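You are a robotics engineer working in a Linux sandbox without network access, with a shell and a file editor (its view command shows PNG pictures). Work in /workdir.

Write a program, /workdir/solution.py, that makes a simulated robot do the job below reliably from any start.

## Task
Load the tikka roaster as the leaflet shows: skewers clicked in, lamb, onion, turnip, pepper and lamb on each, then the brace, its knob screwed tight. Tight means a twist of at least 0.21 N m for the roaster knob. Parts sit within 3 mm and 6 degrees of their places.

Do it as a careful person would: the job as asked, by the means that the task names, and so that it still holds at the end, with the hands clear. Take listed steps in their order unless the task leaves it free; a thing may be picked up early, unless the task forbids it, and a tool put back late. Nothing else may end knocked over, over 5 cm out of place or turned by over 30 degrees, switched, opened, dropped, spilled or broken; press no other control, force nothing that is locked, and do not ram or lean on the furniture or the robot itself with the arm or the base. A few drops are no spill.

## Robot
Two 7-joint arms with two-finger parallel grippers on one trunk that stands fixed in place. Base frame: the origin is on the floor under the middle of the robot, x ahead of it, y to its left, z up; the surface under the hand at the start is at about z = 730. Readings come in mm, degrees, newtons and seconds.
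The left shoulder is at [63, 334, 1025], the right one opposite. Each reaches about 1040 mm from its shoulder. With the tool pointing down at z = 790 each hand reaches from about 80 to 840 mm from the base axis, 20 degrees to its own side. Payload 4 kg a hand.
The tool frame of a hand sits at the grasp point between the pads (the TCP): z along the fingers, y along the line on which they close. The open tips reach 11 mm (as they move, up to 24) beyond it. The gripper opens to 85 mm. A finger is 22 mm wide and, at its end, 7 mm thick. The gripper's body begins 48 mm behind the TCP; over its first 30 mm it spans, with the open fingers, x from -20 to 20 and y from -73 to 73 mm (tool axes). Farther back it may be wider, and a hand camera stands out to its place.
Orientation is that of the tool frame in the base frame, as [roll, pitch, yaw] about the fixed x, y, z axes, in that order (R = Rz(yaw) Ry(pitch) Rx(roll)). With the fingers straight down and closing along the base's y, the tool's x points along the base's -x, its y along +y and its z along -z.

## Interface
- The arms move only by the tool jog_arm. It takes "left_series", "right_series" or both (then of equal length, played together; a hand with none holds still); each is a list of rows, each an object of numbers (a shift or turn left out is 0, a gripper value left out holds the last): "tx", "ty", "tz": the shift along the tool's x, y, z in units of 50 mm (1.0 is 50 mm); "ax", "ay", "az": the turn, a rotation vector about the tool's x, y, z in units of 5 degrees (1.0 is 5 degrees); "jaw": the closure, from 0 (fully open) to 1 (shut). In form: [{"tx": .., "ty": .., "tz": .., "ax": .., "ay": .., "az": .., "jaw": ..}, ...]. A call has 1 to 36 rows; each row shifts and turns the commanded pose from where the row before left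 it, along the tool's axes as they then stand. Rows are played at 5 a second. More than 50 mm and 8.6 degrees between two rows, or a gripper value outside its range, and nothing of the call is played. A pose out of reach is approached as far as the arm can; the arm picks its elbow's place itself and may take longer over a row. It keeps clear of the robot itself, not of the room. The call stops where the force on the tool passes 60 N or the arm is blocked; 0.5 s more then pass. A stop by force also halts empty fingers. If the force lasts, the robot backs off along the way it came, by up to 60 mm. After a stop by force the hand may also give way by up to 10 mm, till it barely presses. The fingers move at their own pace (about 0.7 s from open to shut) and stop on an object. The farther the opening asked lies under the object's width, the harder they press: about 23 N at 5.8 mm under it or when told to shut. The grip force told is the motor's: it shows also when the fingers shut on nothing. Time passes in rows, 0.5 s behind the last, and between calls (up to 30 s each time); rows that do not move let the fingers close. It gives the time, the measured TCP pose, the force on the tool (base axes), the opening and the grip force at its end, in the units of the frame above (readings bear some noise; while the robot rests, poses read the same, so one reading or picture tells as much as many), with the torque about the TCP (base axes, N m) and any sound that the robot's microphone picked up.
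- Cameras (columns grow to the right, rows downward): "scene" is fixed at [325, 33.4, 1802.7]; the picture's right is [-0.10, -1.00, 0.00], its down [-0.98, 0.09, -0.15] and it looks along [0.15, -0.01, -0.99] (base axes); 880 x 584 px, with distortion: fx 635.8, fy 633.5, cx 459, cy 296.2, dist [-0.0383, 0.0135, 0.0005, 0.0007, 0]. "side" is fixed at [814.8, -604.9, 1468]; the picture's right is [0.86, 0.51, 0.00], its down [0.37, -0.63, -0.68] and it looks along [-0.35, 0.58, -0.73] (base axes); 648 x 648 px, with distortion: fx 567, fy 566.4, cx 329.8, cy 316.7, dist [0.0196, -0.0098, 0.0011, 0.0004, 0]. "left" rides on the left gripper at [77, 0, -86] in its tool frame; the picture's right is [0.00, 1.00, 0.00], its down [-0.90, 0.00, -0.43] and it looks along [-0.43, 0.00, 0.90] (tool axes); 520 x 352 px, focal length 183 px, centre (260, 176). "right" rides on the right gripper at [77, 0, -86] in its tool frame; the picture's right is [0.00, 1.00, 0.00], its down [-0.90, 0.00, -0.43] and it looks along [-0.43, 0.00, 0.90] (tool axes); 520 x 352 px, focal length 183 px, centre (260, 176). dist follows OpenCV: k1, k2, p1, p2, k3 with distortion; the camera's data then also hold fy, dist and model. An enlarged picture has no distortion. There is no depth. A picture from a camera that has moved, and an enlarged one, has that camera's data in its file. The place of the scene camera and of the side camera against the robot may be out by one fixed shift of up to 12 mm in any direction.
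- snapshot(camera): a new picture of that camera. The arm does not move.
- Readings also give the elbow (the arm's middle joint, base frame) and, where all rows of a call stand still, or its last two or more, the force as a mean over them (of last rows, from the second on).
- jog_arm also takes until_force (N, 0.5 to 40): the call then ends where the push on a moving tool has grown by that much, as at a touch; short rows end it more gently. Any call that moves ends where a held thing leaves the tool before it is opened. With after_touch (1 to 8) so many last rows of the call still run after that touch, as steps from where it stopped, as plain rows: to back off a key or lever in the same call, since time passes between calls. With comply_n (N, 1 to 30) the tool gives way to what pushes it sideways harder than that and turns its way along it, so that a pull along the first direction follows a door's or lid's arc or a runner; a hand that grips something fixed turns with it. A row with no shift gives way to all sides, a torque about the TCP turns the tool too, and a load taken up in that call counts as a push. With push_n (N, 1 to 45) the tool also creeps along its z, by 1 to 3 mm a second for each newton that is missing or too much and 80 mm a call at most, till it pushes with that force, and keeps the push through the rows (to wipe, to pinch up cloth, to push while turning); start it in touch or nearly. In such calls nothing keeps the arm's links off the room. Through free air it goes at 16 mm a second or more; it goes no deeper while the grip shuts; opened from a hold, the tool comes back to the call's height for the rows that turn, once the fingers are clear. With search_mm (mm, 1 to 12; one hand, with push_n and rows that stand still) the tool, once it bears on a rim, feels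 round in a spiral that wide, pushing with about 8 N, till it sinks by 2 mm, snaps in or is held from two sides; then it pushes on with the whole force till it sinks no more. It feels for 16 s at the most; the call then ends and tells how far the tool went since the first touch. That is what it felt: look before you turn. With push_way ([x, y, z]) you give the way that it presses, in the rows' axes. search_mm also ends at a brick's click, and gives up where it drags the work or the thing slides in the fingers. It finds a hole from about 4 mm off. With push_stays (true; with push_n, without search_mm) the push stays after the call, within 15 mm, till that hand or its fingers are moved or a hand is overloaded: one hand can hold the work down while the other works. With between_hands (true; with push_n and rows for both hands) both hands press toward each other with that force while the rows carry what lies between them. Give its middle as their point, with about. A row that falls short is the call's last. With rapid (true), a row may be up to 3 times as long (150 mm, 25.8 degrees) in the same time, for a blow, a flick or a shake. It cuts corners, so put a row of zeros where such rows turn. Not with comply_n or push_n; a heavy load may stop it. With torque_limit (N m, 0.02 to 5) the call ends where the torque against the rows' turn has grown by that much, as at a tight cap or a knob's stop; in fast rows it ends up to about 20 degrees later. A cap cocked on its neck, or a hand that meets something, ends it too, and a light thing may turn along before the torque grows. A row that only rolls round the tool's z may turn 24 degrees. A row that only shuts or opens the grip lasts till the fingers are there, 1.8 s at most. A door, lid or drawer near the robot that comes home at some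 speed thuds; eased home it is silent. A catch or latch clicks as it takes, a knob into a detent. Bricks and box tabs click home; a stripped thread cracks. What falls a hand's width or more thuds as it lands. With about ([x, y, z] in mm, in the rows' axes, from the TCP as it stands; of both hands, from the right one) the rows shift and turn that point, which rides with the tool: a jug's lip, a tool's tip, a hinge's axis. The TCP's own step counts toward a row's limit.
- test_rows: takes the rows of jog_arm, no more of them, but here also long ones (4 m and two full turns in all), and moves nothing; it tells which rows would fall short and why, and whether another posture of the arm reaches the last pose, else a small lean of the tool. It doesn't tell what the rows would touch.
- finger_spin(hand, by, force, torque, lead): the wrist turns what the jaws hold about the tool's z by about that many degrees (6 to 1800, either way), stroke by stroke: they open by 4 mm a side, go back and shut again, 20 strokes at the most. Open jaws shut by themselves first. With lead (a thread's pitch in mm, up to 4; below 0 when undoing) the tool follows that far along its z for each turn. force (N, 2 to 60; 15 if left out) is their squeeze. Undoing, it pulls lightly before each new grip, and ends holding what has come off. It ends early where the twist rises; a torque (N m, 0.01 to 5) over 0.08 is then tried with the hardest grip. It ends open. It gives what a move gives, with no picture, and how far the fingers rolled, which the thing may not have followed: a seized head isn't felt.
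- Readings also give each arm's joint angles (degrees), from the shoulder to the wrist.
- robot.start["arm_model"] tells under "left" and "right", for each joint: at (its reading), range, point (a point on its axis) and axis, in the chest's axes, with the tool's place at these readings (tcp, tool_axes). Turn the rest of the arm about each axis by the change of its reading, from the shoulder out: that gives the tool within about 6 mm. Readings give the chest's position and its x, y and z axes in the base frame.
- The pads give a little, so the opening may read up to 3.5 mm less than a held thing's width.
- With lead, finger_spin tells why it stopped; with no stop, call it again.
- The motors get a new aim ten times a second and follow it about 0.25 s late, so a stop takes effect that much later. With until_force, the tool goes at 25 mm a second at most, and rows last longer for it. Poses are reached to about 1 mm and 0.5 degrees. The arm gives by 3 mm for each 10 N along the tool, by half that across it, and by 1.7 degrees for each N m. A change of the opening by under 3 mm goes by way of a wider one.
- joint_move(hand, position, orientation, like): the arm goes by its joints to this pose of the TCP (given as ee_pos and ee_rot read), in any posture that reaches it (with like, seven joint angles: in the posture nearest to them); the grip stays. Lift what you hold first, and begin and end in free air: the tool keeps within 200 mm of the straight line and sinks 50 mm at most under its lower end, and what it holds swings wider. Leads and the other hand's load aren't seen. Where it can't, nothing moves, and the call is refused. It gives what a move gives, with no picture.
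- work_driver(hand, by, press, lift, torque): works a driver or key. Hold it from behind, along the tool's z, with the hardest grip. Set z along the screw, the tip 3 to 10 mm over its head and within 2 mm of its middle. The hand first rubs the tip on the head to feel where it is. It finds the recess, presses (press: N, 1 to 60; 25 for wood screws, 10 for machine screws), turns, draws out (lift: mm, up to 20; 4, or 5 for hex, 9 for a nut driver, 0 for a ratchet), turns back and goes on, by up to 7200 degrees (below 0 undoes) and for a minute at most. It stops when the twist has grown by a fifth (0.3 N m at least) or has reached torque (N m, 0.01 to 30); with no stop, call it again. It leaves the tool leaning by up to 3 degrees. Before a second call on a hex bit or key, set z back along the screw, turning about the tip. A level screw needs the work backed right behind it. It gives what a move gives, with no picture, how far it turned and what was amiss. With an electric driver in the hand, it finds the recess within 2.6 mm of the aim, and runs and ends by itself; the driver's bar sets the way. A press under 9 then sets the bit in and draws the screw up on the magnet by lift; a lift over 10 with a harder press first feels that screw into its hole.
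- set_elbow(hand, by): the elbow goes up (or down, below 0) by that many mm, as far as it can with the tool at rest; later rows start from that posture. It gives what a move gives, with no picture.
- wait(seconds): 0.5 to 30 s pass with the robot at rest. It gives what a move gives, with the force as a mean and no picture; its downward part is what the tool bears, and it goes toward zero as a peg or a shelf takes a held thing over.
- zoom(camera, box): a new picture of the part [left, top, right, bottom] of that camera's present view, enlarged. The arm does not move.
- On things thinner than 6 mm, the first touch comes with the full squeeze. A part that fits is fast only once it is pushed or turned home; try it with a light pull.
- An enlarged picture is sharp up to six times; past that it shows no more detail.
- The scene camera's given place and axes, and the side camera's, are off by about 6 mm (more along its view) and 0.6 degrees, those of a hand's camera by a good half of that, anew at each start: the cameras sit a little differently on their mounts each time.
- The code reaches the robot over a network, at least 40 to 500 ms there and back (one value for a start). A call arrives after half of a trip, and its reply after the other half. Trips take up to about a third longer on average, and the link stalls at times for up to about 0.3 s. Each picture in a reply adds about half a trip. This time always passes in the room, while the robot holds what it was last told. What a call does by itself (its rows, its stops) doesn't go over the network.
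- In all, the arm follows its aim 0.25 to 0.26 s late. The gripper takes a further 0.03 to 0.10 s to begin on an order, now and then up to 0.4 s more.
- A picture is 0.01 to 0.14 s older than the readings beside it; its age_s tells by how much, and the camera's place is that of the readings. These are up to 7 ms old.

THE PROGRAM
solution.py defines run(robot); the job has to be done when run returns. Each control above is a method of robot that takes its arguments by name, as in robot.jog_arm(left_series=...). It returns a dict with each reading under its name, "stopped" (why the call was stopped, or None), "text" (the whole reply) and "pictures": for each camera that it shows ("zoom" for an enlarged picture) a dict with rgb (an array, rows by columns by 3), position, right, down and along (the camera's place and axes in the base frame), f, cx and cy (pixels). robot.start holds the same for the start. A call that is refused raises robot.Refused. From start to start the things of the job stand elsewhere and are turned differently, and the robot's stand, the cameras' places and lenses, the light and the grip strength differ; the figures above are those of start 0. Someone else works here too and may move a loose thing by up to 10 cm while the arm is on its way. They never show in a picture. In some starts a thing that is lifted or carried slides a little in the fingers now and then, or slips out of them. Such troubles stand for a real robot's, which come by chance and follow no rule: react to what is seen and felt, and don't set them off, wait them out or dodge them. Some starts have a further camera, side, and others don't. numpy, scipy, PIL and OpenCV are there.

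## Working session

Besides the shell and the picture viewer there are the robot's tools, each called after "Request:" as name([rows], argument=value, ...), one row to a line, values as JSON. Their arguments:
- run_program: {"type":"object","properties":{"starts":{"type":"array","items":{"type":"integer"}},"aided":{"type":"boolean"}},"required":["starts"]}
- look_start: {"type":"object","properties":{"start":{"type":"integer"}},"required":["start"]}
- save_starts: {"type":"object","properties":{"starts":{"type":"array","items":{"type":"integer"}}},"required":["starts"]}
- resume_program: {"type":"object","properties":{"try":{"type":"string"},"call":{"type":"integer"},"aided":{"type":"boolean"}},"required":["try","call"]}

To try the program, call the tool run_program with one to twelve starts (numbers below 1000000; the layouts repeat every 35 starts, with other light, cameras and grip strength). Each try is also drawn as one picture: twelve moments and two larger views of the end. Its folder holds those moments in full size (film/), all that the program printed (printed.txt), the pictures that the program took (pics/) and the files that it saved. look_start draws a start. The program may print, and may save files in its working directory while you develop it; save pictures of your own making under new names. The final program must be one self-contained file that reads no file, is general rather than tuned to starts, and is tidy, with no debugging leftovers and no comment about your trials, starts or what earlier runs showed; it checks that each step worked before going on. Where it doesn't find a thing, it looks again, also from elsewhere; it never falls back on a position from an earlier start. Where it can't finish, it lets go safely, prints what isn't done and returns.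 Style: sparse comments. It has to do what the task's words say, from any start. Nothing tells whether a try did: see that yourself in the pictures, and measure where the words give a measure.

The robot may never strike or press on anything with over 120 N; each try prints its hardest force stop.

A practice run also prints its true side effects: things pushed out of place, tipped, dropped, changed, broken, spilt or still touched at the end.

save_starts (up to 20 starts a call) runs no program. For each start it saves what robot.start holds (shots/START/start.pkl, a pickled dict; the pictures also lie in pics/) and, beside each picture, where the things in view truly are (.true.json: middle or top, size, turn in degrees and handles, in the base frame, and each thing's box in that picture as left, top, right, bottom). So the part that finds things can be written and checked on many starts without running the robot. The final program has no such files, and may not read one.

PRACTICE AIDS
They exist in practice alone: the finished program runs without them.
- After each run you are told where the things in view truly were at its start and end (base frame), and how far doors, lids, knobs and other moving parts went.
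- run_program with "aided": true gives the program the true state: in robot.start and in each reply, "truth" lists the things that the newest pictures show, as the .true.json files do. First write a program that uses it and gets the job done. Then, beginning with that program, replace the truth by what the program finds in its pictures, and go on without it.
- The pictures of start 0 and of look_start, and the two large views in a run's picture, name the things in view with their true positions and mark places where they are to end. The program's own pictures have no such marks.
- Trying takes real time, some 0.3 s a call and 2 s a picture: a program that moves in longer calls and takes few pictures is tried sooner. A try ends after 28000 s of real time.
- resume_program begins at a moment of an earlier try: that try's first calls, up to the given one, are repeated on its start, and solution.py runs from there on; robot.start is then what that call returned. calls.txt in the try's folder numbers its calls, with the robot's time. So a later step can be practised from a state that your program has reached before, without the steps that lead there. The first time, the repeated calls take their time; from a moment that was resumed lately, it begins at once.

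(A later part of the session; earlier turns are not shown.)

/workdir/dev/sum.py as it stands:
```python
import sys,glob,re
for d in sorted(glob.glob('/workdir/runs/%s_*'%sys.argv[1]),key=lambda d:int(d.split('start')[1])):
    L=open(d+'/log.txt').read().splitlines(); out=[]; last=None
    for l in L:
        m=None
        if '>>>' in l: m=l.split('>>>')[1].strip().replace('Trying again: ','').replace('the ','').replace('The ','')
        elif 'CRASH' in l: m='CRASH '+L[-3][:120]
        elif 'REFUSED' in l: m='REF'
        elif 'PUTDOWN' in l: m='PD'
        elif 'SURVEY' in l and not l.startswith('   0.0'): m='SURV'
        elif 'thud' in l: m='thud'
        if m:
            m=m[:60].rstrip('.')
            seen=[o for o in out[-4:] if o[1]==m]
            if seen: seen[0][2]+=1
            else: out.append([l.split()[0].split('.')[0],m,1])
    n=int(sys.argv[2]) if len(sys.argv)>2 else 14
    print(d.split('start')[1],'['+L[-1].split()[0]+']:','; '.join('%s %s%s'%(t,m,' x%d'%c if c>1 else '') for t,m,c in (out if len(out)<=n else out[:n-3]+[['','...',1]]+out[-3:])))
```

Request:
run_program(starts=[0,1,2,3,4,5,6,8,10,11,12,13], aided=true)

```text
start 0: the program ran to its end; ended at 1101 s after 580 calls; force stops 0; side effects: tikka skewer0 is still touched; picture: runs/020_start0/film.png
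truly, at the start (base frame, mm): roaster base middle [570.0, 80.0, 815.0], turned -90.0 degrees; pierced lamb piece middle [551.0, 186.0, 746.0], turned -168.0 degrees; pierced lamb piece middle [481.0, 407.0, 752.0], turned -137.0 degrees; pierced lamb piece middle [555.0, 320.0, 752.0], turned -94.0 degrees; pierced onion piece middle [425.0, -210.0, 738.0], turned -45.0 degrees; pierced onion piece middle [311.0, -163.0, 738.0], turned -173.0 degrees; pierced onion piece middle [387.0, 199.0, 738.0], turned 138.0 degrees; pierced turnip piece middle [637.0, -295.0, 740.0], turned 175.0 degrees; pierced turnip piece middle [370.0, -48.0, 740.0], turned -120.0 degrees; pierced turnip piece middle [595.0, -52.0, 749.0], turned 170.0 degrees; pierced pepper piece middle [375.0, 70.0, 737.0], turned -163.0 degrees; pierced pepper piece middle [762.0, -281.0, 737.0], turned -62.0 degrees; pierced pepper piece middle [394.0, -135.0, 737.0], turned -63.0 degrees; pierced lamb piece middle [425.0, 317.0, 743.0], turned 166.0 degrees; pierced lamb piece middle [715.0, 120.0, 743.0], turned 99.0 degrees; pierced lamb piece middle [898.0, 296.0, 743.0], turned -24.0 degrees
truly, at the end (base frame, mm): roaster base middle [570.0, 80.0, 815.0], turned -90.0 degrees; pierced lamb piece middle [551.0, 186.0, 746.0], turned -169.0 degrees; pierced lamb piece middle [481.0, 407.0, 752.0], turned -137.0 degrees; pierced lamb piece middle [555.0, 320.0, 752.0], turned -94.0 degrees; pierced onion piece middle [425.0, -210.0, 738.0], turned -45.0 degrees; pierced onion piece middle [311.0, -163.0, 738.0], turned -173.0 degrees; pierced onion piece middle [387.0, 199.0, 738.0], turned 138.0 degrees; pierced turnip piece middle [637.0, -295.0, 740.0], turned 175.0 degrees; pierced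 turnip piece middle [370.0, -48.0, 740.0], turned -120.0 degrees; pierced turnip piece middle [595.0, -52.0, 749.0], turned 170.0 degrees; pierced pepper piece middle [375.0, 70.0, 737.0], turned -163.0 degrees; pierced pepper piece middle [762.0, -281.0, 737.0], turned -62.0 degrees; pierced pepper piece middle [394.0, -135.0, 737.0], turned -63.0 degrees; pierced lamb piece middle [425.0, 317.0, 743.0], turned 166.0 degrees; pierced lamb piece middle [715.0, 120.0, 743.0], turned 99.0 degrees; pierced lamb piece middle [898.0, 296.0, 743.0], turned -24.0 degrees

start 1: the program ran to its end; ended at 1103 s after 440 calls; force stops 0; side effects: none; picture: runs/020_start1/film.png
truly, at the start (base frame, mm): roaster base middle [561.0, 71.0, 815.0], turned -93.0 degrees; pierced lamb piece middle [400.0, 283.0, 743.0], turned 8.0 degrees; pierced lamb piece middle [408.0, 375.0, 743.0], turned -141.0 degrees; pierced lamb piece middle [658.0, 430.0, 747.0], turned 108.0 degrees; pierced onion piece middle [523.0, -250.0, 747.0], turned -101.0 degrees; pierced onion piece middle [852.0, -256.0, 738.0], turned 148.0 degrees; pierced onion piece middle [500.0, -151.0, 747.0], turned 151.0 degrees; pierced turnip piece middle [619.0, -292.0, 740.0], turned 93.0 degrees; pierced turnip piece middle [707.0, 188.0, 740.0], turned -72.0 degrees; pierced turnip piece middle [365.0, 90.0, 740.0], turned -115.0 degrees; pierced pepper piece middle [412.0, -27.0, 737.0], turned 35.0 degrees; pierced pepper piece middle [412.0, -220.0, 737.0], turned -104.0 degrees; pierced pepper piece middle [497.0, -87.0, 746.0], turned -11.0 degrees; pierced lamb piece middle [375.0, 155.0, 743.0], turned -143.0 degrees; pierced lamb piece middle [601.0, 276.0, 752.0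], turned -122.0 degrees; pierced lamb piece middle [541.0, 316.0, 752.0], turned 27.0 degrees
truly, at the end (base frame, mm): roaster base middle [566.0, 108.0, 815.0], turned -92.0 degrees; pierced lamb piece middle [400.0, 283.0, 743.0], turned 8.0 degrees; pierced lamb piece middle [408.0, 375.0, 743.0], turned -141.0 degrees; pierced lamb piece middle [658.0, 430.0, 747.0], turned 108.0 degrees; pierced onion piece middle [523.0, -250.0, 747.0], turned -101.0 degrees; pierced onion piece middle [852.0, -256.0, 738.0], turned 148.0 degrees; pierced onion piece middle [500.0, -151.0, 747.0], turned 151.0 degrees; pierced turnip piece middle [619.0, -292.0, 740.0], turned 93.0 degrees; pierced turnip piece middle [707.0, 188.0, 740.0], turned -72.0 degrees; pierced turnip piece middle [365.0, 90.0, 740.0], turned -115.0 degrees; pierced pepper piece middle [412.0, -27.0, 737.0], turned 35.0 degrees; pierced pepper piece middle [412.0, -220.0, 737.0], turned -104.0 degrees; pierced pepper piece middle [497.0, -87.0, 746.0], turned -11.0 degrees; pierced lamb piece middle [375.0, 155.0, 743.0], turned -143.0 degrees; pierced lamb piece middle [601.0, 276.0, 752.0], turned -122.0 degrees; pierced lamb piece middle [541.0, 316.0, 752.0], turned 27.0 degrees

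start 2: the program ran to its end; ended at 1105 s after 430 calls; force stops 0; side effects: none; picture: runs/020_start2/film.png
truly, at the start (base frame, mm): roaster base middle [570.0, 130.0, 815.0], turned -90.0 degrees; pierced lamb piece middle [508.0, 361.0, 752.0], turned 12.0 degrees; pierced lamb piece middle [341.0, 316.0, 743.0], turned -135.0 degrees; pierced lamb piece middle [709.0, 482.0, 743.0], turned 148.0 degrees; pierced onion piece middle [716.0, 99.0, 738.0], turned 45.0 degrees; pierced onion piece middle [620.0, -244.0, 738.0], turned 40.0 degrees; pierced onion piece middle [515.0, -76.0, 747.0], turned 74.0 degrees; pierced turnip piece middle [675.0, -116.0, 747.0], turned 49.0 degrees; pierced turnip piece middle [721.0, 8.0, 740.0], turned -154.0 degrees; pierced turnip piece middle [538.0, -246.0, 740.0], turned 85.0 degrees; pierced pepper piece middle [351.0, 19.0, 737.0], turned 174.0 degrees; pierced pepper piece middle [404.0, 148.0, 737.0], turned -159.0 degrees; pierced pepper piece middle [386.0, -245.0, 737.0], turned 52.0 degrees; pierced lamb piece middle [529.0, 279.0, 752.0], turned 72.0 degrees; pierced lamb piece middle [423.0, 388.0, 743.0], turned 66.0 degrees; pierced lamb piece middle [602.0, 340.0, 752.0], turned -115.0 degrees
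truly, at the end (base frame, mm): roaster base middle [570.0, 131.0, 815.0], turned -90.0 degrees; pierced lamb piece middle [508.0, 361.0, 752.0], turned 12.0 degrees; pierced lamb piece middle [341.0, 316.0, 743.0], turned -135.0 degrees; pierced lamb piece middle [709.0, 482.0, 743.0], turned 148.0 degrees; pierced onion piece middle [716.0, 99.0, 738.0], turned 45.0 degrees; pierced onion piece middle [620.0, -244.0, 738.0], turned 40.0 degrees; pierced onion piece middle [515.0, -76.0, 747.0], turned 74.0 degrees; pierced turnip piece middle [675.0, -116.0, 747.0], turned 49.0 degrees; pierced turnip piece middle [721.0, 8.0, 740.0], turned -154.0 degrees; pierced turnip piece middle [538.0, -246.0, 740.0], turned 85.0 degrees; pierced pepper piece middle [351.0, 19.0, 737.0], turned 174.0 degrees; pierced pepper piece middle [404.0, 148.0, 737.0], turned -159.0 degrees; pierced pepper piece middle [386.0, -245.0, 737.0], turned 52.0 degrees; pierced lamb piece middle [529.0, 279.0, 752.0], turned 72.0 degrees; pierced lamb piece middle [423.0, 388.0, 743.0], turned 66.0 degrees; pierced lamb piece middle [602.0, 340.0, 752.0], turned -115.0 degrees

start 3: the program ran to its end; ended at 1101 s after 579 calls; force stops 0; side effects: none; picture: runs/020_start3/film.png
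truly, at the start (base frame, mm): roaster base middle [557.0, 74.0, 815.0], turned -93.0 degrees; pierced lamb piece middle [580.0, 357.0, 752.0], turned -140.0 degrees; pierced lamb piece middle [675.0, 434.0, 743.0], turned 80.0 degrees; pierced lamb piece middle [340.0, 348.0, 743.0], turned 127.0 degrees; pierced onion piece middle [654.0, -103.0, 747.0], turned -26.0 degrees; pierced onion piece middle [643.0, -172.0, 747.0], turned 153.0 degrees; pierced onion piece middle [536.0, -267.0, 744.0], turned 177.0 degrees; pierced turnip piece middle [364.0, -202.0, 740.0], turned -57.0 degrees; pierced turnip piece middle [343.0, -87.0, 740.0], turned 81.0 degrees; pierced turnip piece middle [700.0, 129.0, 740.0], turned -78.0 degrees; pierced pepper piece middle [349.0, 80.0, 737.0], turned 176.0 degrees; pierced pepper piece middle [505.0, -154.0, 746.0], turned -88.0 degrees; pierced pepper piece middle [413.0, -14.0, 737.0], turned -10.0 degrees; pierced lamb piece middle [407.0, 243.0, 743.0], turned 64.0 degrees; pierced lamb piece middle [646.0, 310.0, 743.0], turned -169.0 degrees; pierced lamb piece middle [402.0, 182.0, 743.0], turned 170.0 degrees
truly, at the end (base frame, mm): roaster base middle [557.0, 74.0, 815.0], turned -93.0 degrees; pierced lamb piece middle [580.0, 357.0, 752.0], turned -140.0 degrees; pierced lamb piece middle [675.0, 434.0, 743.0], turned 80.0 degrees; pierced lamb piece middle [340.0, 348.0, 743.0], turned 127.0 degrees; pierced onion piece middle [654.0, -103.0, 747.0], turned -26.0 degrees; pierced onion piece middle [643.0, -172.0, 747.0], turned 153.0 degrees; pierced onion piece middle [536.0, -267.0, 744.0], turned 177.0 degrees; pierced turnip piece middle [364.0, -202.0, 740.0], turned -57.0 degrees; pierced turnip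 piece middle [343.0, -87.0, 740.0], turned 81.0 degrees; pierced turnip piece middle [700.0, 129.0, 740.0], turned -78.0 degrees; pierced pepper piece middle [349.0, 80.0, 737.0], turned 176.0 degrees; pierced pepper piece middle [505.0, -154.0, 746.0], turned -88.0 degrees; pierced pepper piece middle [413.0, -14.0, 737.0], turned -10.0 degrees; pierced lamb piece middle [407.0, 243.0, 743.0], turned 64.0 degrees; pierced lamb piece middle [645.0, 311.0, 743.0], turned -169.0 degrees; pierced lamb piece middle [402.0, 182.0, 743.0], turned 170.0 degrees

start 4: the program ran to its end; ended at 1106 s after 603 calls; force stops 0; side effects: none; picture: runs/020_start4/film.png
truly, at the start (base frame, mm): roaster base middle [566.0, 84.0, 815.0], turned -86.0 degrees; pierced lamb piece middle [354.0, 295.0, 743.0], turned -149.0 degrees; pierced lamb piece middle [725.0, 176.0, 743.0], turned 109.0 degrees; pierced lamb piece middle [851.0, 302.0, 743.0], turned -11.0 degrees; pierced onion piece middle [815.0, -291.0, 738.0], turned -68.0 degrees; pierced onion piece middle [710.0, -41.0, 738.0], turned -116.0 degrees; pierced onion piece middle [402.0, -164.0, 738.0], turned -142.0 degrees; pierced turnip piece middle [486.0, -307.0, 745.0], turned 158.0 degrees; pierced turnip piece middle [706.0, 49.0, 740.0], turned 31.0 degrees; pierced turnip piece middle [395.0, 80.0, 740.0], turned 136.0 degrees; pierced pepper piece middle [369.0, -234.0, 737.0], turned 121.0 degrees; pierced pepper piece middle [504.0, -187.0, 746.0], turned -89.0 degrees; pierced pepper piece middle [505.0, -119.0, 746.0], turned -12.0 degrees; pierced lamb piece middle [327.0, 212.0, 743.0], turned 109.0 degrees; pierced lamb piece middle [487.0, 432.0, 743.0], turned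 173.0 degrees; pierced lamb piece middle [728.0, 399.0, 743.0], turned 6.0 degrees
truly, at the end (base frame, mm): roaster base middle [566.0, 84.0, 815.0], turned -86.0 degrees; pierced lamb piece middle [354.0, 295.0, 743.0], turned -149.0 degrees; pierced lamb piece middle [725.0, 176.0, 743.0], turned 109.0 degrees; pierced lamb piece middle [851.0, 302.0, 743.0], turned -11.0 degrees; pierced onion piece middle [815.0, -291.0, 738.0], turned -68.0 degrees; pierced onion piece middle [710.0, -41.0, 738.0], turned -116.0 degrees; pierced onion piece middle [401.0, -164.0, 738.0], turned -142.0 degrees; pierced turnip piece middle [486.0, -307.0, 745.0], turned 158.0 degrees; pierced turnip piece middle [706.0, 49.0, 740.0], turned 31.0 degrees; pierced turnip piece middle [395.0, 80.0, 740.0], turned 136.0 degrees; pierced pepper piece middle [369.0, -234.0, 737.0], turned 121.0 degrees; pierced pepper piece middle [504.0, -187.0, 746.0], turned -89.0 degrees; pierced pepper piece middle [506.0, -123.0, 746.0], turned -11.0 degrees; pierced lamb piece middle [327.0, 212.0, 743.0], turned 109.0 degrees; pierced lamb piece middle [487.0, 432.0, 743.0], turned 173.0 degrees; pierced lamb piece middle [728.0, 399.0, 743.0], turned 6.0 degrees

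start 5: the program ran to its end; ended at 1102 s after 580 calls; force stops 0; side effects: none; picture: runs/020_start5/film.png
truly, at the start (base frame, mm): roaster base middle [570.0, 80.0, 815.0], turned -90.0 degrees; pierced lamb piece middle [458.0, 420.0, 747.0], turned -24.0 degrees; pierced lamb piece middle [367.0, 301.0, 743.0], turned 89.0 degrees; pierced lamb piece middle [349.0, 96.0, 743.0], turned -120.0 degrees; pierced onion piece middle [538.0, -235.0, 747.0], turned -78.0 degrees; pierced onion piece middle [582.0, -102.0, 747.0], turned -66.0 degrees; pierced onion piece middle [661.0, -235.0, 747.0], turned -160.0 degrees; pierced turnip piece middle [707.0, -45.0, 740.0], turned 92.0 degrees; pierced turnip piece middle [698.0, 91.0, 740.0], turned -86.0 degrees; pierced turnip piece middle [691.0, -143.0, 745.0], turned -81.0 degrees; pierced pepper piece middle [404.0, -108.0, 737.0], turned -91.0 degrees; pierced pepper piece middle [759.0, -282.0, 737.0], turned 140.0 degrees; pierced pepper piece middle [497.0, -87.0, 746.0], turned -11.0 degrees; pierced lamb piece middle [580.0, 236.0, 752.0], turned -156.0 degrees; pierced lamb piece middle [379.0, -20.0, 743.0], turned -27.0 degrees; pierced lamb piece middle [432.0, 295.0, 743.0], turned 8.0 degrees
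truly, at the end (base frame, mm): roaster base middle [570.0, 80.0, 815.0], turned -90.0 degrees; pierced lamb piece middle [458.0, 420.0, 747.0], turned -24.0 degrees; pierced lamb piece middle [367.0, 301.0, 743.0], turned 89.0 degrees; pierced lamb piece middle [349.0, 96.0, 743.0], turned -120.0 degrees; pierced onion piece middle [538.0, -235.0, 747.0], turned -78.0 degrees; pierced onion piece middle [582.0, -102.0, 747.0], turned -66.0 degrees; pierced onion piece middle [661.0, -235.0, 747.0], turned -160.0 degrees; pierced turnip piece middle [707.0, -45.0, 740.0], turned 92.0 degrees; pierced turnip piece middle [698.0, 91.0, 740.0], turned -86.0 degrees; pierced turnip piece middle [691.0, -143.0, 745.0], turned -81.0 degrees; pierced pepper piece middle [404.0, -108.0, 737.0], turned -90.0 degrees; pierced pepper piece middle [759.0, -282.0, 737.0], turned 140.0 degrees; pierced pepper piece middle [497.0, -87.0, 746.0], turned -11.0 degrees; pierced lamb piece middle [580.0, 236.0, 752.0], turned -156.0 degrees; pierced lamb piece middle [379.0, -20.0, 743.0], turned -27.0 degrees; pierced lamb piece middle [432.0, 295.0, 743.0], turned 8.0 degrees

start 6: the program ran to its end; ended at 1105 s after 448 calls; force stops 0; side effects: none; picture: runs/020_start6/film.png
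truly, at the start (base frame, mm): roaster base middle [563.0, 77.0, 815.0], turned -88.0 degrees; pierced lamb piece middle [404.0, 297.0, 743.0], turned -122.0 degrees; pierced lamb piece middle [647.0, 331.0, 743.0], turned 120.0 degrees; pierced lamb piece middle [503.0, 257.0, 752.0], turned -53.0 degrees; pierced onion piece middle [410.0, 5.0, 738.0], turned -14.0 degrees; pierced onion piece middle [334.0, -50.0, 738.0], turned 24.0 degrees; pierced onion piece middle [807.0, -265.0, 738.0], turned 46.0 degrees; pierced turnip piece middle [581.0, -235.0, 749.0], turned -162.0 degrees; pierced turnip piece middle [566.0, -151.0, 749.0], turned 117.0 degrees; pierced turnip piece middle [639.0, 269.0, 745.0], turned -59.0 degrees; pierced pepper piece middle [502.0, -213.0, 746.0], turned 174.0 degrees; pierced pepper piece middle [368.0, -185.0, 737.0], turned -59.0 degrees; pierced pepper piece middle [405.0, 180.0, 737.0], turned 46.0 degrees; pierced lamb piece middle [496.0, 426.0, 752.0], turned -176.0 degrees; pierced lamb piece middle [566.0, 270.0, 752.0], turned -166.0 degrees; pierced lamb piece middle [658.0, 420.0, 743.0], turned -131.0 degrees
truly, at the end (base frame, mm): roaster base middle [563.0, 77.0, 815.0], turned -88.0 degrees; pierced lamb piece middle [404.0, 297.0, 743.0], turned -122.0 degrees; pierced lamb piece middle [647.0, 331.0, 743.0], turned 120.0 degrees; pierced lamb piece middle [503.0, 257.0, 752.0], turned -53.0 degrees; pierced onion piece middle [410.0, 5.0, 738.0], turned -14.0 degrees; pierced onion piece middle [334.0, -50.0, 738.0], turned 24.0 degrees; pierced onion piece middle [807.0, -265.0, 738.0], turned 46.0 degrees; pierced turnip piece middle [581.0, -235.0, 749.0], turned -162.0 degrees; pierced turnip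 piece middle [566.0, -151.0, 749.0], turned 117.0 degrees; pierced turnip piece middle [639.0, 269.0, 745.0], turned -59.0 degrees; pierced pepper piece middle [502.0, -213.0, 746.0], turned 174.0 degrees; pierced pepper piece middle [368.0, -185.0, 737.0], turned -59.0 degrees; pierced pepper piece middle [405.0, 180.0, 737.0], turned 46.0 degrees; pierced lamb piece middle [496.0, 426.0, 752.0], turned -176.0 degrees; pierced lamb piece middle [566.0, 270.0, 752.0], turned -166.0 degrees; pierced lamb piece middle [658.0, 420.0, 743.0], turned -131.0 degrees

start 8: the program ran to its end; ended at 1101 s after 499 calls; force stops 0; side effects: tikka skewer0 is still touched; picture: runs/020_start8/film.png
truly, at the start (base frame, mm): roaster base middle [570.0, 88.0, 815.0], turned -89.0 degrees; pierced lamb piece middle [653.0, 244.0, 743.0], turned 61.0 degrees; pierced lamb piece middle [494.0, 430.0, 752.0], turned -58.0 degrees; pierced lamb piece middle [496.0, 307.0, 752.0], turned 154.0 degrees; pierced onion piece middle [845.0, -267.0, 738.0], turned -19.0 degrees; pierced onion piece middle [626.0, -222.0, 747.0], turned -106.0 degrees; pierced onion piece middle [508.0, -106.0, 747.0], turned 174.0 degrees; pierced turnip piece middle [748.0, -273.0, 740.0], turned 85.0 degrees; pierced turnip piece middle [707.0, 44.0, 740.0], turned 20.0 degrees; pierced turnip piece middle [528.0, -263.0, 749.0], turned -86.0 degrees; pierced pepper piece middle [410.0, -67.0, 737.0], turned 99.0 degrees; pierced pepper piece middle [429.0, 9.0, 737.0], turned -50.0 degrees; pierced pepper piece middle [416.0, -145.0, 737.0], turned 170.0 degrees; pierced lamb piece middle [409.0, 175.0, 743.0], turned -117.0 degrees; pierced lamb piece middle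 [707.0, 433.0, 743.0], turned 165.0 degrees; pierced lamb piece middle [333.0, 185.0, 743.0], turned 160.0 degrees
truly, at the end (base frame, mm): roaster base middle [570.0, 88.0, 815.0], turned -89.0 degrees; pierced lamb piece middle [653.0, 244.0, 743.0], turned 61.0 degrees; pierced lamb piece middle [494.0, 430.0, 752.0], turned -58.0 degrees; pierced lamb piece middle [496.0, 307.0, 752.0], turned 154.0 degrees; pierced onion piece middle [845.0, -267.0, 738.0], turned -19.0 degrees; pierced onion piece middle [626.0, -222.0, 747.0], turned -106.0 degrees; pierced onion piece middle [508.0, -106.0, 747.0], turned 174.0 degrees; pierced turnip piece middle [748.0, -273.0, 740.0], turned 85.0 degrees; pierced turnip piece middle [707.0, 44.0, 740.0], turned 20.0 degrees; pierced turnip piece middle [528.0, -263.0, 749.0], turned -86.0 degrees; pierced pepper piece middle [410.0, -67.0, 737.0], turned 99.0 degrees; pierced pepper piece middle [429.0, 9.0, 737.0], turned -50.0 degrees; pierced pepper piece middle [416.0, -145.0, 737.0], turned 170.0 degrees; pierced lamb piece middle [409.0, 175.0, 743.0], turned -117.0 degrees; pierced lamb piece middle [707.0, 433.0, 743.0], turned 165.0 degrees; pierced lamb piece middle [333.0, 185.0, 743.0], turned 160.0 degrees

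start 10: the program ran to its end; ended at 1132 s after 461 calls; force stops 0; side effects: none; picture: runs/020_start10/film.png
truly, at the start (base frame, mm): roaster base middle [579.0, 131.0, 815.0], turned -89.0 degrees; pierced lamb piece middle [895.0, 315.0, 743.0], turned 138.0 degrees; pierced lamb piece middle [397.0, 318.0, 743.0], turned 87.0 degrees; pierced lamb piece middle [487.0, 325.0, 752.0], turned 163.0 degrees; pierced onion piece middle [367.0, -39.0, 738.0], turned -38.0 degrees; pierced onion piece middle [859.0, -217.0, 738.0], turned -121.0 degrees; pierced onion piece middle [492.0, -69.0, 747.0], turned -144.0 degrees; pierced turnip piece middle [632.0, -154.0, 749.0], turned -141.0 degrees; pierced turnip piece middle [740.0, -219.0, 740.0], turned 115.0 degrees; pierced turnip piece middle [713.0, 129.0, 740.0], turned -75.0 degrees; pierced pepper piece middle [302.0, -69.0, 737.0], turned -176.0 degrees; pierced pepper piece middle [387.0, 115.0, 737.0], turned -44.0 degrees; pierced pepper piece middle [731.0, 67.0, 737.0], turned 10.0 degrees; pierced lamb piece middle [644.0, 316.0, 743.0], turned 142.0 degrees; pierced lamb piece middle [677.0, 485.0, 743.0], turned -78.0 degrees; pierced lamb piece middle [636.0, 416.0, 743.0], turned -42.0 degrees
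truly, at the end (base frame, mm): roaster base middle [579.0, 131.0, 815.0], turned -89.0 degrees; pierced lamb piece middle [895.0, 315.0, 743.0], turned 138.0 degrees; pierced lamb piece middle [397.0, 318.0, 743.0], turned 87.0 degrees; pierced lamb piece middle [487.0, 325.0, 752.0], turned 163.0 degrees; pierced onion piece middle [367.0, -39.0, 738.0], turned -38.0 degrees; pierced onion piece middle [859.0, -217.0, 738.0], turned -121.0 degrees; pierced onion piece middle [492.0, -69.0, 747.0], turned -144.0 degrees; pierced turnip piece middle [632.0, -154.0, 749.0], turned -141.0 degrees; pierced turnip piece middle [740.0, -219.0, 740.0], turned 115.0 degrees; pierced turnip piece middle [713.0, 129.0, 740.0], turned -75.0 degrees; pierced pepper piece middle [302.0, -69.0, 737.0], turned -176.0 degrees; pierced pepper piece middle [387.0, 115.0, 737.0], turned -44.0 degrees; pierced pepper piece middle [731.0, 67.0, 737.0], turned 10.0 degrees; pierced lamb piece middle [644.0, 316.0, 743.0], turned 142.0 degrees; pierced lamb piece middle [677.0, 485.0, 743.0], turned -78.0 degrees; pierced lamb piece middle [636.0, 416.0, 743.0], turned -42.0 degrees

start 11: the program ran to its end; ended at 1101 s after 533 calls; force stops 0; side effects: none; picture: runs/020_start11/film.png
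truly, at the start (base frame, mm): roaster base middle [617.0, 89.0, 815.0], turned 177.0 degrees; pierced lamb piece middle [478.0, 456.0, 743.0], turned 87.0 degrees; pierced lamb piece middle [364.0, 331.0, 743.0], turned -35.0 degrees; pierced lamb piece middle [356.0, 202.0, 743.0], turned 156.0 degrees; pierced onion piece middle [566.0, -295.0, 738.0], turned 21.0 degrees; pierced onion piece middle [388.0, 50.0, 738.0], turned -144.0 degrees; pierced onion piece middle [608.0, -187.0, 747.0], turned 95.0 degrees; pierced turnip piece middle [650.0, -252.0, 749.0], turned -155.0 degrees; pierced turnip piece middle [471.0, -296.0, 740.0], turned -81.0 degrees; pierced turnip piece middle [597.0, -108.0, 749.0], turned 179.0 degrees; pierced pepper piece middle [402.0, -161.0, 737.0], turned -70.0 degrees; pierced pepper piece middle [497.0, -155.0, 746.0], turned -88.0 degrees; pierced pepper piece middle [358.0, -39.0, 737.0], turned -5.0 degrees; pierced lamb piece middle [471.0, -51.0, 752.0], turned 101.0 degrees; pierced lamb piece middle [486.0, 370.0, 752.0], turned 75.0 degrees; pierced lamb piece middle [538.0, 362.0, 752.0], turned -174.0 degrees
truly, at the end (base frame, mm): roaster base middle [617.0, 89.0, 815.0], turned 177.0 degrees; pierced lamb piece middle [478.0, 456.0, 743.0], turned 87.0 degrees; pierced lamb piece middle [364.0, 331.0, 743.0], turned -35.0 degrees; pierced lamb piece middle [356.0, 202.0, 743.0], turned 156.0 degrees; pierced onion piece middle [566.0, -295.0, 738.0], turned 21.0 degrees; pierced onion piece middle [388.0, 50.0, 738.0], turned -144.0 degrees; pierced onion piece middle [608.0, -187.0, 747.0], turned 95.0 degrees; pierced turnip piece middle [650.0, -252.0, 749.0], turned -155.0 degrees; pierced turnip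 piece middle [471.0, -296.0, 740.0], turned -81.0 degrees; pierced turnip piece middle [597.0, -108.0, 749.0], turned 179.0 degrees; pierced pepper piece middle [402.0, -161.0, 737.0], turned -70.0 degrees; pierced pepper piece middle [497.0, -155.0, 746.0], turned -88.0 degrees; pierced pepper piece middle [358.0, -39.0, 737.0], turned -5.0 degrees; pierced lamb piece middle [471.0, -51.0, 752.0], turned 101.0 degrees; pierced lamb piece middle [486.0, 370.0, 752.0], turned 75.0 degrees; pierced lamb piece middle [538.0, 362.0, 752.0], turned -174.0 degrees

start 12: the program ran to its end; ended at 1112 s after 483 calls; force stops 0; side effects: none; picture: runs/020_start12/film.png
truly, at the start (base frame, mm): roaster base middle [585.0, 92.0, 815.0], turned -94.0 degrees; pierced lamb piece middle [438.0, 250.0, 747.0], turned -108.0 degrees; pierced lamb piece middle [541.0, 432.0, 743.0], turned -42.0 degrees; pierced lamb piece middle [698.0, 452.0, 743.0], turned 118.0 degrees; pierced onion piece middle [536.0, -305.0, 738.0], turned 179.0 degrees; pierced onion piece middle [782.0, -257.0, 738.0], turned -148.0 degrees; pierced onion piece middle [727.0, 65.0, 738.0], turned 138.0 degrees; pierced turnip piece middle [552.0, -120.0, 749.0], turned -16.0 degrees; pierced turnip piece middle [403.0, -288.0, 740.0], turned -122.0 degrees; pierced turnip piece middle [492.0, -236.0, 749.0], turned 104.0 degrees; pierced pepper piece middle [387.0, -195.0, 737.0], turned -169.0 degrees; pierced pepper piece middle [362.0, 41.0, 737.0], turned -2.0 degrees; pierced pepper piece middle [442.0, 28.0, 737.0], turned -135.0 degrees; pierced lamb piece middle [411.0, 144.0, 743.0], turned -21.0 degrees; pierced lamb piece middle [348.0, 355.0, 743.0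], turned 114.0 degrees; pierced lamb piece middle [649.0, 393.0, 743.0], turned -89.0 degrees
truly, at the end (base frame, mm): roaster base middle [585.0, 92.0, 815.0], turned -94.0 degrees; pierced lamb piece middle [438.0, 250.0, 747.0], turned -108.0 degrees; pierced lamb piece middle [541.0, 432.0, 743.0], turned -42.0 degrees; pierced lamb piece middle [698.0, 452.0, 743.0], turned 118.0 degrees; pierced onion piece middle [536.0, -305.0, 738.0], turned 179.0 degrees; pierced onion piece middle [782.0, -257.0, 738.0], turned -148.0 degrees; pierced onion piece middle [727.0, 65.0, 738.0], turned 138.0 degrees; pierced turnip piece middle [552.0, -120.0, 749.0], turned -16.0 degrees; pierced turnip piece middle [403.0, -288.0, 740.0], turned -122.0 degrees; pierced turnip piece middle [492.0, -236.0, 749.0], turned 104.0 degrees; pierced pepper piece middle [387.0, -195.0, 737.0], turned -169.0 degrees; pierced pepper piece middle [362.0, 41.0, 737.0], turned -2.0 degrees; pierced pepper piece middle [442.0, 28.0, 737.0], turned -135.0 degrees; pierced lamb piece middle [411.0, 144.0, 743.0], turned -21.0 degrees; pierced lamb piece middle [348.0, 355.0, 743.0], turned 114.0 degrees; pierced lamb piece middle [649.0, 393.0, 743.0], turned -89.0 degrees

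start 13: the program ran to its end; ended at 1100 s after 511 calls; force stops 0; side effects: none; picture: runs/020_start13/film.png
truly, at the start (base frame, mm): roaster base middle [570.0, 80.0, 815.0], turned -90.0 degrees; pierced lamb piece middle [817.0, 340.0, 743.0], turned -140.0 degrees; pierced lamb piece middle [705.0, 425.0, 743.0], turned 14.0 degrees; pierced lamb piece middle [530.0, 272.0, 752.0], turned -85.0 degrees; pierced onion piece middle [335.0, 5.0, 738.0], turned -132.0 degrees; pierced onion piece middle [514.0, -152.0, 747.0], turned 95.0 degrees; pierced onion piece middle [561.0, -301.0, 738.0], turned 117.0 degrees; pierced turnip piece middle [708.0, 77.0, 740.0], turned 127.0 degrees; pierced turnip piece middle [536.0, -54.0, 749.0], turned -147.0 degrees; pierced turnip piece middle [727.0, 141.0, 740.0], turned 0.0 degrees; pierced pepper piece middle [374.0, -134.0, 737.0], turned -129.0 degrees; pierced pepper piece middle [718.0, 15.0, 737.0], turned -25.0 degrees; pierced pepper piece middle [401.0, 177.0, 737.0], turned -13.0 degrees; pierced lamb piece middle [377.0, 423.0, 743.0], turned 109.0 degrees; pierced lamb piece middle [519.0, 330.0, 752.0], turned -26.0 degrees; pierced lamb piece middle [442.0, 438.0, 743.0], turned -104.0 degrees
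truly, at the end (base frame, mm): roaster base middle [570.0, 80.0, 815.0], turned -90.0 degrees; pierced lamb piece middle [817.0, 340.0, 743.0], turned -140.0 degrees; pierced lamb piece middle [705.0, 425.0, 743.0], turned 14.0 degrees; pierced lamb piece middle [530.0, 272.0, 752.0], turned -85.0 degrees; pierced onion piece middle [335.0, 5.0, 738.0], turned -132.0 degrees; pierced onion piece middle [514.0, -152.0, 747.0], turned 95.0 degrees; pierced onion piece middle [561.0, -301.0, 738.0], turned 117.0 degrees; pierced turnip piece middle [708.0, 77.0, 740.0], turned 127.0 degrees; pierced turnip piece middle [542.0, -59.0, 749.0], turned 159.0 degrees; pierced turnip piece middle [727.0, 141.0, 740.0], turned 0.0 degrees; pierced pepper piece middle [374.0, -134.0, 737.0], turned -129.0 degrees; pierced pepper piece middle [718.0, 15.0, 737.0], turned -25.0 degrees; pierced pepper piece middle [401.0, 177.0, 737.0], turned -13.0 degrees; pierced lamb piece middle [377.0, 423.0, 743.0], turned 109.0 degrees; pierced lamb piece middle [519.0, 330.0, 752.0], turned -26.0 degrees; pierced lamb piece middle [442.0, 438.0, 743.0], turned -104.0 degrees
```

```bash
cd /workdir; python dev/sum.py 020 12 | cut -c1-520
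```

```text
0 [1101.4]: 121 thud x2; 121 skewer left fingers x2; 289 skewer isn't where it was seen; 292 SURV; 412 skewer didn't go in; looking again x25; 521 skewer couldn't be fitted from this grip x3; 521 PD x3; 1101 CRASH TimeoutError
1 [1102.9]: 166 thud x2; 166 skewer left fingers x2; 306 SURV x7; 589 fingers missed skewer; 670 skewer isn't where it was seen x2; 707 PD; 1102 CRASH TimeoutError
2 [1105.0]: 141 thud x2; 141 skewer left fingers x2; 240 SURV x9; 529 there is no safe grip on skewer; 976 skewer isn't where it was seen; 1105 CRASH TimeoutError
3 [1100.7]: 114 thud x2; 114 skewer left fingers x2; 290 skewer didn't go in; looking again x7; 422 skewer couldn't be fitted from this grip; 422 PD; 448 SURV x5; 494 skewer isn't where it was seen x2; 990 thud; 990 brace left fingers; 1083 PD; 1100 CRASH TimeoutError
4 [1106.4]: 115 thud x2; 115 skewer left fingers x2; 320 skewer didn't go in; looking again x14; 448 skewer couldn't be fitted from this grip x2; 448 PD x2; 697 skewer isn't where it was seen; 697 SURV x4; 892 REF x3; 1018 skewer couldn't be fitted from this grip; 1018 PD; 1106 CRASH TimeoutError; def SURV
5 [1101.7]: 122 thud x2; 122 skewer left fingers x2; 305 REF x21; 512 skewer couldn't be fitted from this grip x2; 512 PD x2; 546 SURV x6; 626 skewer didn't go in; looking again x7; 771 skewer isn't where it was seen x2; 1101 CRASH TimeoutError
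6 [1104.6]: 136 thud x2; 136 skewer left fingers x2; 416 fingers missed skewer; 418 SURV x5; 614 skewer didn't go in; looking again x7; 777 skewer couldn't be fitted from this grip; 777 PD; 1104 CRASH TimeoutError
8 [1100.5]: 116 thud; 116 skewer left fingers x2; 282 fingers missed skewer; 285 SURV x6; 323 skewer isn't where it was seen x4; 1057 skewer didn't go in; looking again x2; 1100 CRASH TimeoutError
10 [1131.5]: 126 thud; 126 skewer left fingers x2; 153 SURV x10; 477 skewer isn't where it was seen x3; 1131 CRASH TimeoutError
11 [1101.2]: 119 thud; 119 skewer left fingers; 193 fingers missed skewer x2; 208 skewer isn't where it was seen; 211 SURV x3; 342 thud; 342 skewer left fingers x2; 485 skewer didn't go in; looking again x3; 651 there is no safe grip on skewer x3; 667 skewer isn't where it was seen x3; 692 SURV x7; 1101 CRASH TimeoutError
12 [1112.0]: 113 skewer left fingers x3; 139 SURV x9; 237 fingers missed skewer; 265 thud x2; 583 skewer isn't where it was seen x4; 1112 CRASH TimeoutError
13 [1100.3]: 111 thud x2; 111 skewer left fingers x2; 306 skewer didn't go in; looking again x6; 465 skewer isn't where it was seen x3; 491 SURV x7; 1100 CRASH TimeoutError
```

```bash
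cd /workdir; for s in 0 3 13; do echo == $s; awk '$1>105 && $1<470' runs/020_start$s/log.txt | grep -vE "swing|roaster q|route|jog_arm|at grip|FINDR" | sed 's/  */ /g' | cut -c1-140 | head -42; done
```

```text
== 0
 113.5 62 grasp skewer w 4.6 F 20.4 force [0.5 0.1 0.5]
 120.7 66 FORCED DROP skewer [513.5 81.6 934.2]
 121.9 67 >>> Trying again: the skewer left the fingers.
 123.2 68 LOOK skewer [513.5 81.6 934.2]
 148.5 81 found FallenSkewer[507 3 754]0.3 Skewer[ 728 -166 762]0.0 Skewer[ 725 -216 762]0.0 pic 24 85s
 148.5 81 CHOOSE FallenSkewer [511.2 57.7 752.8] doubt 0.33 lean 89 left 5
 148.5 81 picking skewer cost 4.50 r [504.2 -41.5 761.2] h-94 t-34 open 20 held [-77.8 0. 62.5] skew 0 3.9s
 182.9 90 locate skewer True [510.8 57.7 752. ] d [-0.4 0. -0.7] lean 91 [0.65, 0.21, 0.6, 0.7] pic 30
 182.9 90 picking skewer cost 4.56 r [498.5 -20.8 761.5] h-75 t-36 open 20 held [-57.3 0. 55.9] skew -0 6.8s
 191.5 94 locate skewer True [511.9 70.6 752.2] d [ 1. 12.9 0.2] lean 88 [0.58, 0.39, 0.57, 0.68] pic 31
 191.5 94 picking skewer cost 4.04 r [502.5 -28.4 761.3] h-81 t-33 open 20 held [-77.8 0. 62.5] skew -0 5.4s
 203.4 100 grasp skewer w 4.8 F 19.8 force [-0.3 0.7 -0.1]
 220.8 104 FORCED DROP skewer [628.7 70.5 964.6]
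 222.8 105 >>> Trying again: the skewer left the fingers.
 224.1 106 LOOK skewer [ 628.6 70.4 1019.6]
 250.3 119 found FallenSkewer[558 122 750]0.2 FallenSkewer[544 -47 735]0.9 Skewer[ 728 -166 762]0.0 Skewer[ 725 -216 762]0.0 pic 32 85s
 250.3 119 CHOOSE FallenSkewer [601.4 88.8 745.9] doubt 0.23 lean 85 left 5
 250.3 119 picking skewer cost 2.39 l [541.4 133.7 757.6] h143 t-40 open 20 held [-49.5 -0. 57.5] skew 0 7.5s
 284.3 127 locate skewer True [600.6 88.6 746.9] d [-0.8 -0.2 1. ] lean 80 [0.66, 0.22, 0.57, 0.81] pic 38
 284.3 127 picking skewer cost 1.76 l [541.7 132.7 765.2] h143 t-35 open 20 held [-49.5 -0. 57.5] skew 0 3.7s
 289.8 130 locate skewer False [593.6 100.5 760.2] d [-7. 12. 13.3] lean 80 [0.36, 0.43, 0.3] pic 39
 289.8 130 >>> Trying again: the skewer isn't where it was seen.
 292.7 131 SURVEY
 322.8 156 LOOK skewer [557.2 121.1 756.2]
 342.8 168 found FallenSkewer[560 120 751]0.7 FallenSkewer[544 -47 735]0.9 Skewer[ 728 -166 762]0.0 Skewer[ 725 -216 762]0.0 pic 52 88s
 342.8 168 CHOOSE FallenSkewer [603.6 87.2 746.1] doubt 0.67 lean 85 left 5
 342.8 168 picking skewer cost 4.88 l [543.7 132.2 758.1] h143 t-40 open 20 held [-49.5 0. 57.5] skew 0 3.4s
 372.4 174 locate skewer True [600.8 88.7 746.9] d [-2.8 1.4 0.8] lean 80 [0.63, 0.36, 0.6, 0.78] pic 58
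 372.4 174 picking skewer cost 4.76 l [542.1 132.6 766.2] h143 t-35 open 20 held [-49.5 -0. 57.5] skew 0 5.0s
 377.9 177 locate skewer True [591.2 96. 751.9] d [-9.6 7.3 4.9] lean 82 [0.56, 0.29, 0.48, 0.73] pic 59
 377.9 177 picking skewer cost 5.10 l [551.6 125.5 764.4] h143 t-37 open 20 held [-31.8 0. 39.8] skew 0 6.1s
 388.7 182 grasp skewer w 4.9 F 19.9 force [ 0.7 -0.3 3. ]
 402.2 188 follow skewer SLID d [ 1.2 0. -7.2] turn [ 0.1 13.5 -0. ] [0.56] pic 60
 406.2 191 follow skewer SLID d [ 5.6 0. -2. ] turn [ 0. 8. -0.] [0.61] pic 62
 412.0 195 enter skewer False l [588.9 25.9 805.1] h31 t53 want 0 got 33.2 side [0.4 0.1] [ 0.7 -0.4] F [-0.2 -0.4 0.9] sq 20
 412.0 195 >>> The skewer didn't go in; looking again.
 427.0 204 enter skewer False l [596.1 30.8 811.6] h30 t45 want 0 got 14.5 side [ 0.1 -0.5] [1.1 0.1] F [-0.8 1.1 0.9] sq 21
 427.0 204 >>> The skewer didn't go in; looking again.
 432.4 208 follow skewer SLID d [ 3.8 0. -3.6] turn [ 0.1 11.5 -0. ] [0.67] pic 66
 436.8 211 follow skewer SLID d [-0.6 0. -2.6] turn [ 0. 13.5 -0. ] [0.67] pic 68
 445.0 215 enter skewer False l [588.8 26.6 808.9] h30 t59 want 0 got 14.7 side [-0.1 0.2] [ 1.1 -0.4] F [1.3 1.3 0.3] sq 20
 445.0 215 >>> The skewer didn't go in; looking again.
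== 3
 106.9 61 grasp skewer w 4.8 F 41.9 force [-0.7 -0.1 -0.7]
 112.8 64 FORCED DROP skewer [565.6 23.4 945.1]
 114.0 65 >>> Trying again: the skewer left the fingers.
 115.2 66 LOOK skewer [565.6 23.4 945.1]
 135.7 79 found Skewer[ 728 -157 762]0.0 Skewer[ 725 -206 762]0.0 FallenSkewer[486 26 753]0.4 pic 24 94s
 135.7 79 CHOOSE FallenSkewer [541. 27.3 746.5] doubt 0.38 lean 83 left 5
 135.7 79 picking skewer cost 1.77 r [444.2 24.6 765.6] h-179 t-18 open 20 held [-86.1 -0. 48.1] skew 0 2.9s
 162.8 85 locate skewer True [539.9 27.5 747.6] d [-1. 0.2 1.1] lean 83 [0.8, 0.33, 0.77, 0.79] pic 30
 162.8 85 picking skewer cost 1.21 r [443.2 24.4 766.6] h-178 t-18 open 20 held [-86.1 -0. 48.1] skew 0 4.6s
 168.2 88 locate skewer True [535. 27.4 748.2] d [-4.9 -0.1 0.6] lean 82 [0.69, 0.43, 0.68, 0.79] pic 31
 168.2 88 picking skewer cost 1.32 r [438.5 24.6 768.3] h-178 t-17 open 20 held [-86.1 -0. 48.1] skew 0 4.5s
 178.6 93 grasp skewer w 4.3 F 41.0 force [ 0.5 0.4 -0.2]
 190.9 99 FORCED DROP skewer [493.3 12.3 962.5]
 192.1 100 >>> Trying again: the skewer left the fingers.
 193.3 101 LOOK skewer [ 493.1 12.3 1017.5]
 217.5 114 found FallenSkewer[542 98 750]0.2 Skewer[ 728 -157 762]0.0 Skewer[ 725 -206 762]0.0 pic 32 97s
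 217.5 114 CHOOSE FallenSkewer [509.9 53.5 746.5] doubt 0.19 lean 86 left 5
 217.5 114 picking skewer cost 2.80 l [554.1 116.4 758.8] h45 t-41 open 20 held [-49.5 -0. 60.1] skew -0 4.9s
 249.6 122 locate skewer True [509.6 51.4 745.2] d [-0.4 -2.1 -1.3] lean 76 [0.52, 0.26, 0.48, 0.59] pic 38
 249.6 122 picking skewer cost 2.50 l [565.2 130.1 774.7] h46 t-31 open 20 held [-67.2 -0. 75.2] skew 0 6.2s
 255.7 125 locate skewer True [509.8 51.9 745.9] d [0.2 0.5 0.7] lean 77 [0.35, 0.34, 0.4, 0.44] pic 39
 255.7 125 picking skewer cost 2.63 l [566.2 130.6 774.1] h46 t-32 open 20 held [-67.2 0. 75.2] skew 0 6.0s
 267.8 131 grasp skewer w 4.9 F 42.3 force [0.4 0.4 0.6]
 279.8 137 follow skewer d [0. 0. 0.] turn [0. 0. 0.] [0.3] pic 40
 283.7 140 follow skewer d [0. 0. 0.] turn [0. 0. 0.] [0.24] pic 42
 290.5 143 enter skewer False l [499.7 76. 860.6] h27 t45 want 0 got 13.4 side [ 0.2 -0. ] [1.6 0.2] F [1. 0.9 0.5] sq 42
 290.5 143 >>> The skewer didn't go in; looking again.
 306.7 153 enter skewer False l [499.6 75.8 860.6] h27 t45 want 0 got 13.1 side [0. 0.1] [0. 0.9] F [ 0.4 -0.9 0.7] sq 42
 306.7 153 >>> The skewer didn't go in; looking again.
 311.8 157 follow skewer d [0. 0. 0.] turn [0. 0. 0.] [0.24] pic 46
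 317.3 160 follow skewer d [0. 0. 0.] turn [0. 0. 0.] [0.24] pic 48
 327.4 165 enter skewer False l [499.3 76. 860.6] h27 t45 want 0 got 11.8 side [-0.2 0.3] [1.2 0.2] F [-0.1 0.2 -0.3] sq 42
 327.4 165 >>> The skewer didn't go in; looking again.
 332.5 169 follow skewer d [0. 0. 0.] turn [0. 0. 0.] [0.24] pic 50
 337.3 172 follow skewer d [0. 0. 0.] turn [0. 0. 0.] [0.24] pic 52
 350.6 177 enter skewer False l [501.4 76.6 860.6] h27 t45 want 0 got 5.2 side [ 0.4 -0. ] [ 0.4 -0.3] F [ 0.5 0. -0.6] sq 42
 350.6 177 >>> The skewer didn't go in; looking again.
 355.9 181 follow skewer d [0. 0. 0.] turn [0. 0. 0.] [0.24] pic 54
 359.6 184 follow skewer d [0. 0. 0.] turn [0. 0. 0.] [0.3] pic 56
 373.7 190 enter skewer False l [496.9 74.4 860.6] h27 t45 want 0 got -1.4 side [ 0.3 -0.7] [0.7 1.6] F [-0.1 -0.4 -0.4] sq 42
 373.7 190 >>> The skewer didn't go in; looking again.
 379.0 194 follow skewer d [0. 0. 0.] turn [0. 0. 0.] [0.3] pic 58
== 13
 110.5 64 FORCED DROP skewer [ 527.7 -110.1 965.8]
 111.6 65 >>> Trying again: the skewer left the fingers.
 112.8 66 LOOK skewer [ 527.7 -110.1 965.8]
 134.5 79 found Skewer[ 720 -102 762]0.0 Skewer[714 -52 762]0.0 FallenSkewer[ 445 -142 741]0.6 pic 24 96s
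 134.5 79 CHOOSE Skewer [ 719.7 -102.1 761.7] doubt 0.00 lean 0 left 5
 134.5 79 picking skewer cost 0.68 r [ 718. -104.2 867.2] h51 t20 open 20 held [-33.5 0. 100.1] skew 0 2.1s
 159.1 85 locate skewer True [ 719.4 -100.8 761.8] d [-0.3 1.2 0.1] lean 0 [0.86, 0.93] pic 30
 159.1 85 picking skewer cost 0.53 r [ 717.2 -103.1 867.3] h45 t20 open 20 held [-33.5 0. 100.1] skew 0 2.1s
 162.6 88 locate skewer True [ 719.2 -100.6 761.8] d [-0.2 0.2 0. ] lean 0 [0.71, 0.96] pic 31
 162.6 88 picking skewer cost 0.44 r [ 717.1 -102.9 867.3] h45 t20 open 20 held [-33.5 0. 100.1] skew 0 2.1s
 170.1 92 grasp skewer w 4.8 F 34.7 force [-0.9 -0.3 0.5]
 175.8 95 FORCED DROP skewer [536. -27.5 965.6]
 177.4 96 >>> Trying again: the skewer left the fingers.
 178.6 97 LOOK skewer [536. -27.5 965.6]
 199.5 110 found Skewer[713 -52 762]0.0 FallenSkewer[ 443 -141 746]0.6 FallenSkewer[489 28 756]0.8 pic 32 92s
 199.5 110 CHOOSE Skewer [712.8 -51.7 761.7] doubt 0.00 lean 0 left 5
 199.5 110 picking skewer cost 0.60 r [710.6 -53.4 867.2] h36 t20 open 20 held [-33.5 0. 100.1] skew 0 2.6s
 221.4 116 locate skewer True [713.2 -51.3 761.8] d [0.4 0.4 0.1] lean 3 [0.86, 0.87] pic 38
 221.4 116 picking skewer cost 0.54 r [706.1 -53.3 867.1] h30 t22 open 20 held [-33.5 -0. 100.1] skew 0 3.0s
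 225.2 119 locate skewer True [713.1 -51.2 761.9] d [-0.2 0.1 0.1] lean 3 [0.88, 0.94] pic 39
 225.2 119 picking skewer cost 0.46 r [706. -53.4 867.2] h30 t22 open 20 held [-33.5 -0. 100.1] skew 0 2.3s
 232.1 123 grasp skewer w 4.7 F 34.9 force [-0.2 0.5 0.1]
 236.6 126 follow skewer d [0. 0. 0.] turn [0. 0. 0.] [0.3] pic 40
 239.1 129 follow skewer d [0. 0. 0.] turn [0. 0. 0.] [0.68] pic 42
 247.3 132 enter skewer True r [512.3 78.1 868.6] h45 t20 want 0 got 0.0 side [0.2 0.4] [-0.5 -0.3] F [0.4 3.9 0.7] sq 34
 252.1 136 confirm skewer True [0.81, 0.8] pic 44
 252.1 136 CHOOSE FallenSkewer [ 495.4 -123.3 748. ] doubt 0.63 lean 92 left 4
 252.1 136 picking skewer cost 1.59 r [ 445.7 -137.5 759.8] h-157 t-27 open 20 held [-40.8 0. 33.9] skew 0 4.7s
 261.1 142 locate skewer True [ 500.5 -120.8 745. ] d [ 5.2 2.4 -3.1] lean 88 [0.53, 0.49, 0.7] pic 47
 261.1 142 picking skewer cost 0.98 r [ 451.8 -134.9 759.8] h-157 t-23 open 20 held [-40.8 -0. 33.6] skew 0 1.2s
 267.0 146 locate skewer True [ 495.8 -121.3 750.9] d [-4.7 -0.5 5.9] lean 83 [0.62, 0.51, 0.71] pic 48
 267.0 146 picking skewer cost 1.84 r [ 450.6 -134.3 764.2] h-158 t-17 open 20 held [-40.8 0. 27. ] skew 0 3.9s
 278.1 152 grasp skewer w 4.9 F 34.7 force [-0.2 -0.1 -0.4]
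 289.2 158 follow skewer SLID d [-2.1 0. -3.6] turn [ 0.2 14. -0. ] [0.85] pic 49
 293.0 161 follow skewer SLID d [ 3.4 0. 10.8] turn [ 0. -4. 0.] [0.61] pic 51
 306.6 166 enter skewer False r [599.4 18. 813.6] h104 t61 want 0 got 8.3 side [0.3 0.1] [-0.1 1.5] F [-0.6 -0.2 0. ] sq 35
 306.6 166 >>> The skewer didn't go in; looking again.
 311.3 170 follow skewer SLID d [-3.9 0.1 -2.6] turn [ 0.2 14.5 -0. ] [0.85] pic 53
 314.8 173 follow skewer SLID d [13.8 -0. 10.4] turn [ 0. -10.9 -0. ] [0.89] pic 55
 327.9 178 enter skewer False r [599.4 18.8 806.1] h104 t54 want 0 got 10.8 side [ 0.1 -0.1] [ 0.3 -0.1] F [-0.1 -0.2 -0.8] sq 35
 327.9 178 >>> The skewer didn't go in; looking again.
 332.9 182 follow skewer SLID d [-2.4 0.1 -4.1] turn [ 0.1 16. -0. ] [0.65] pic 57
```

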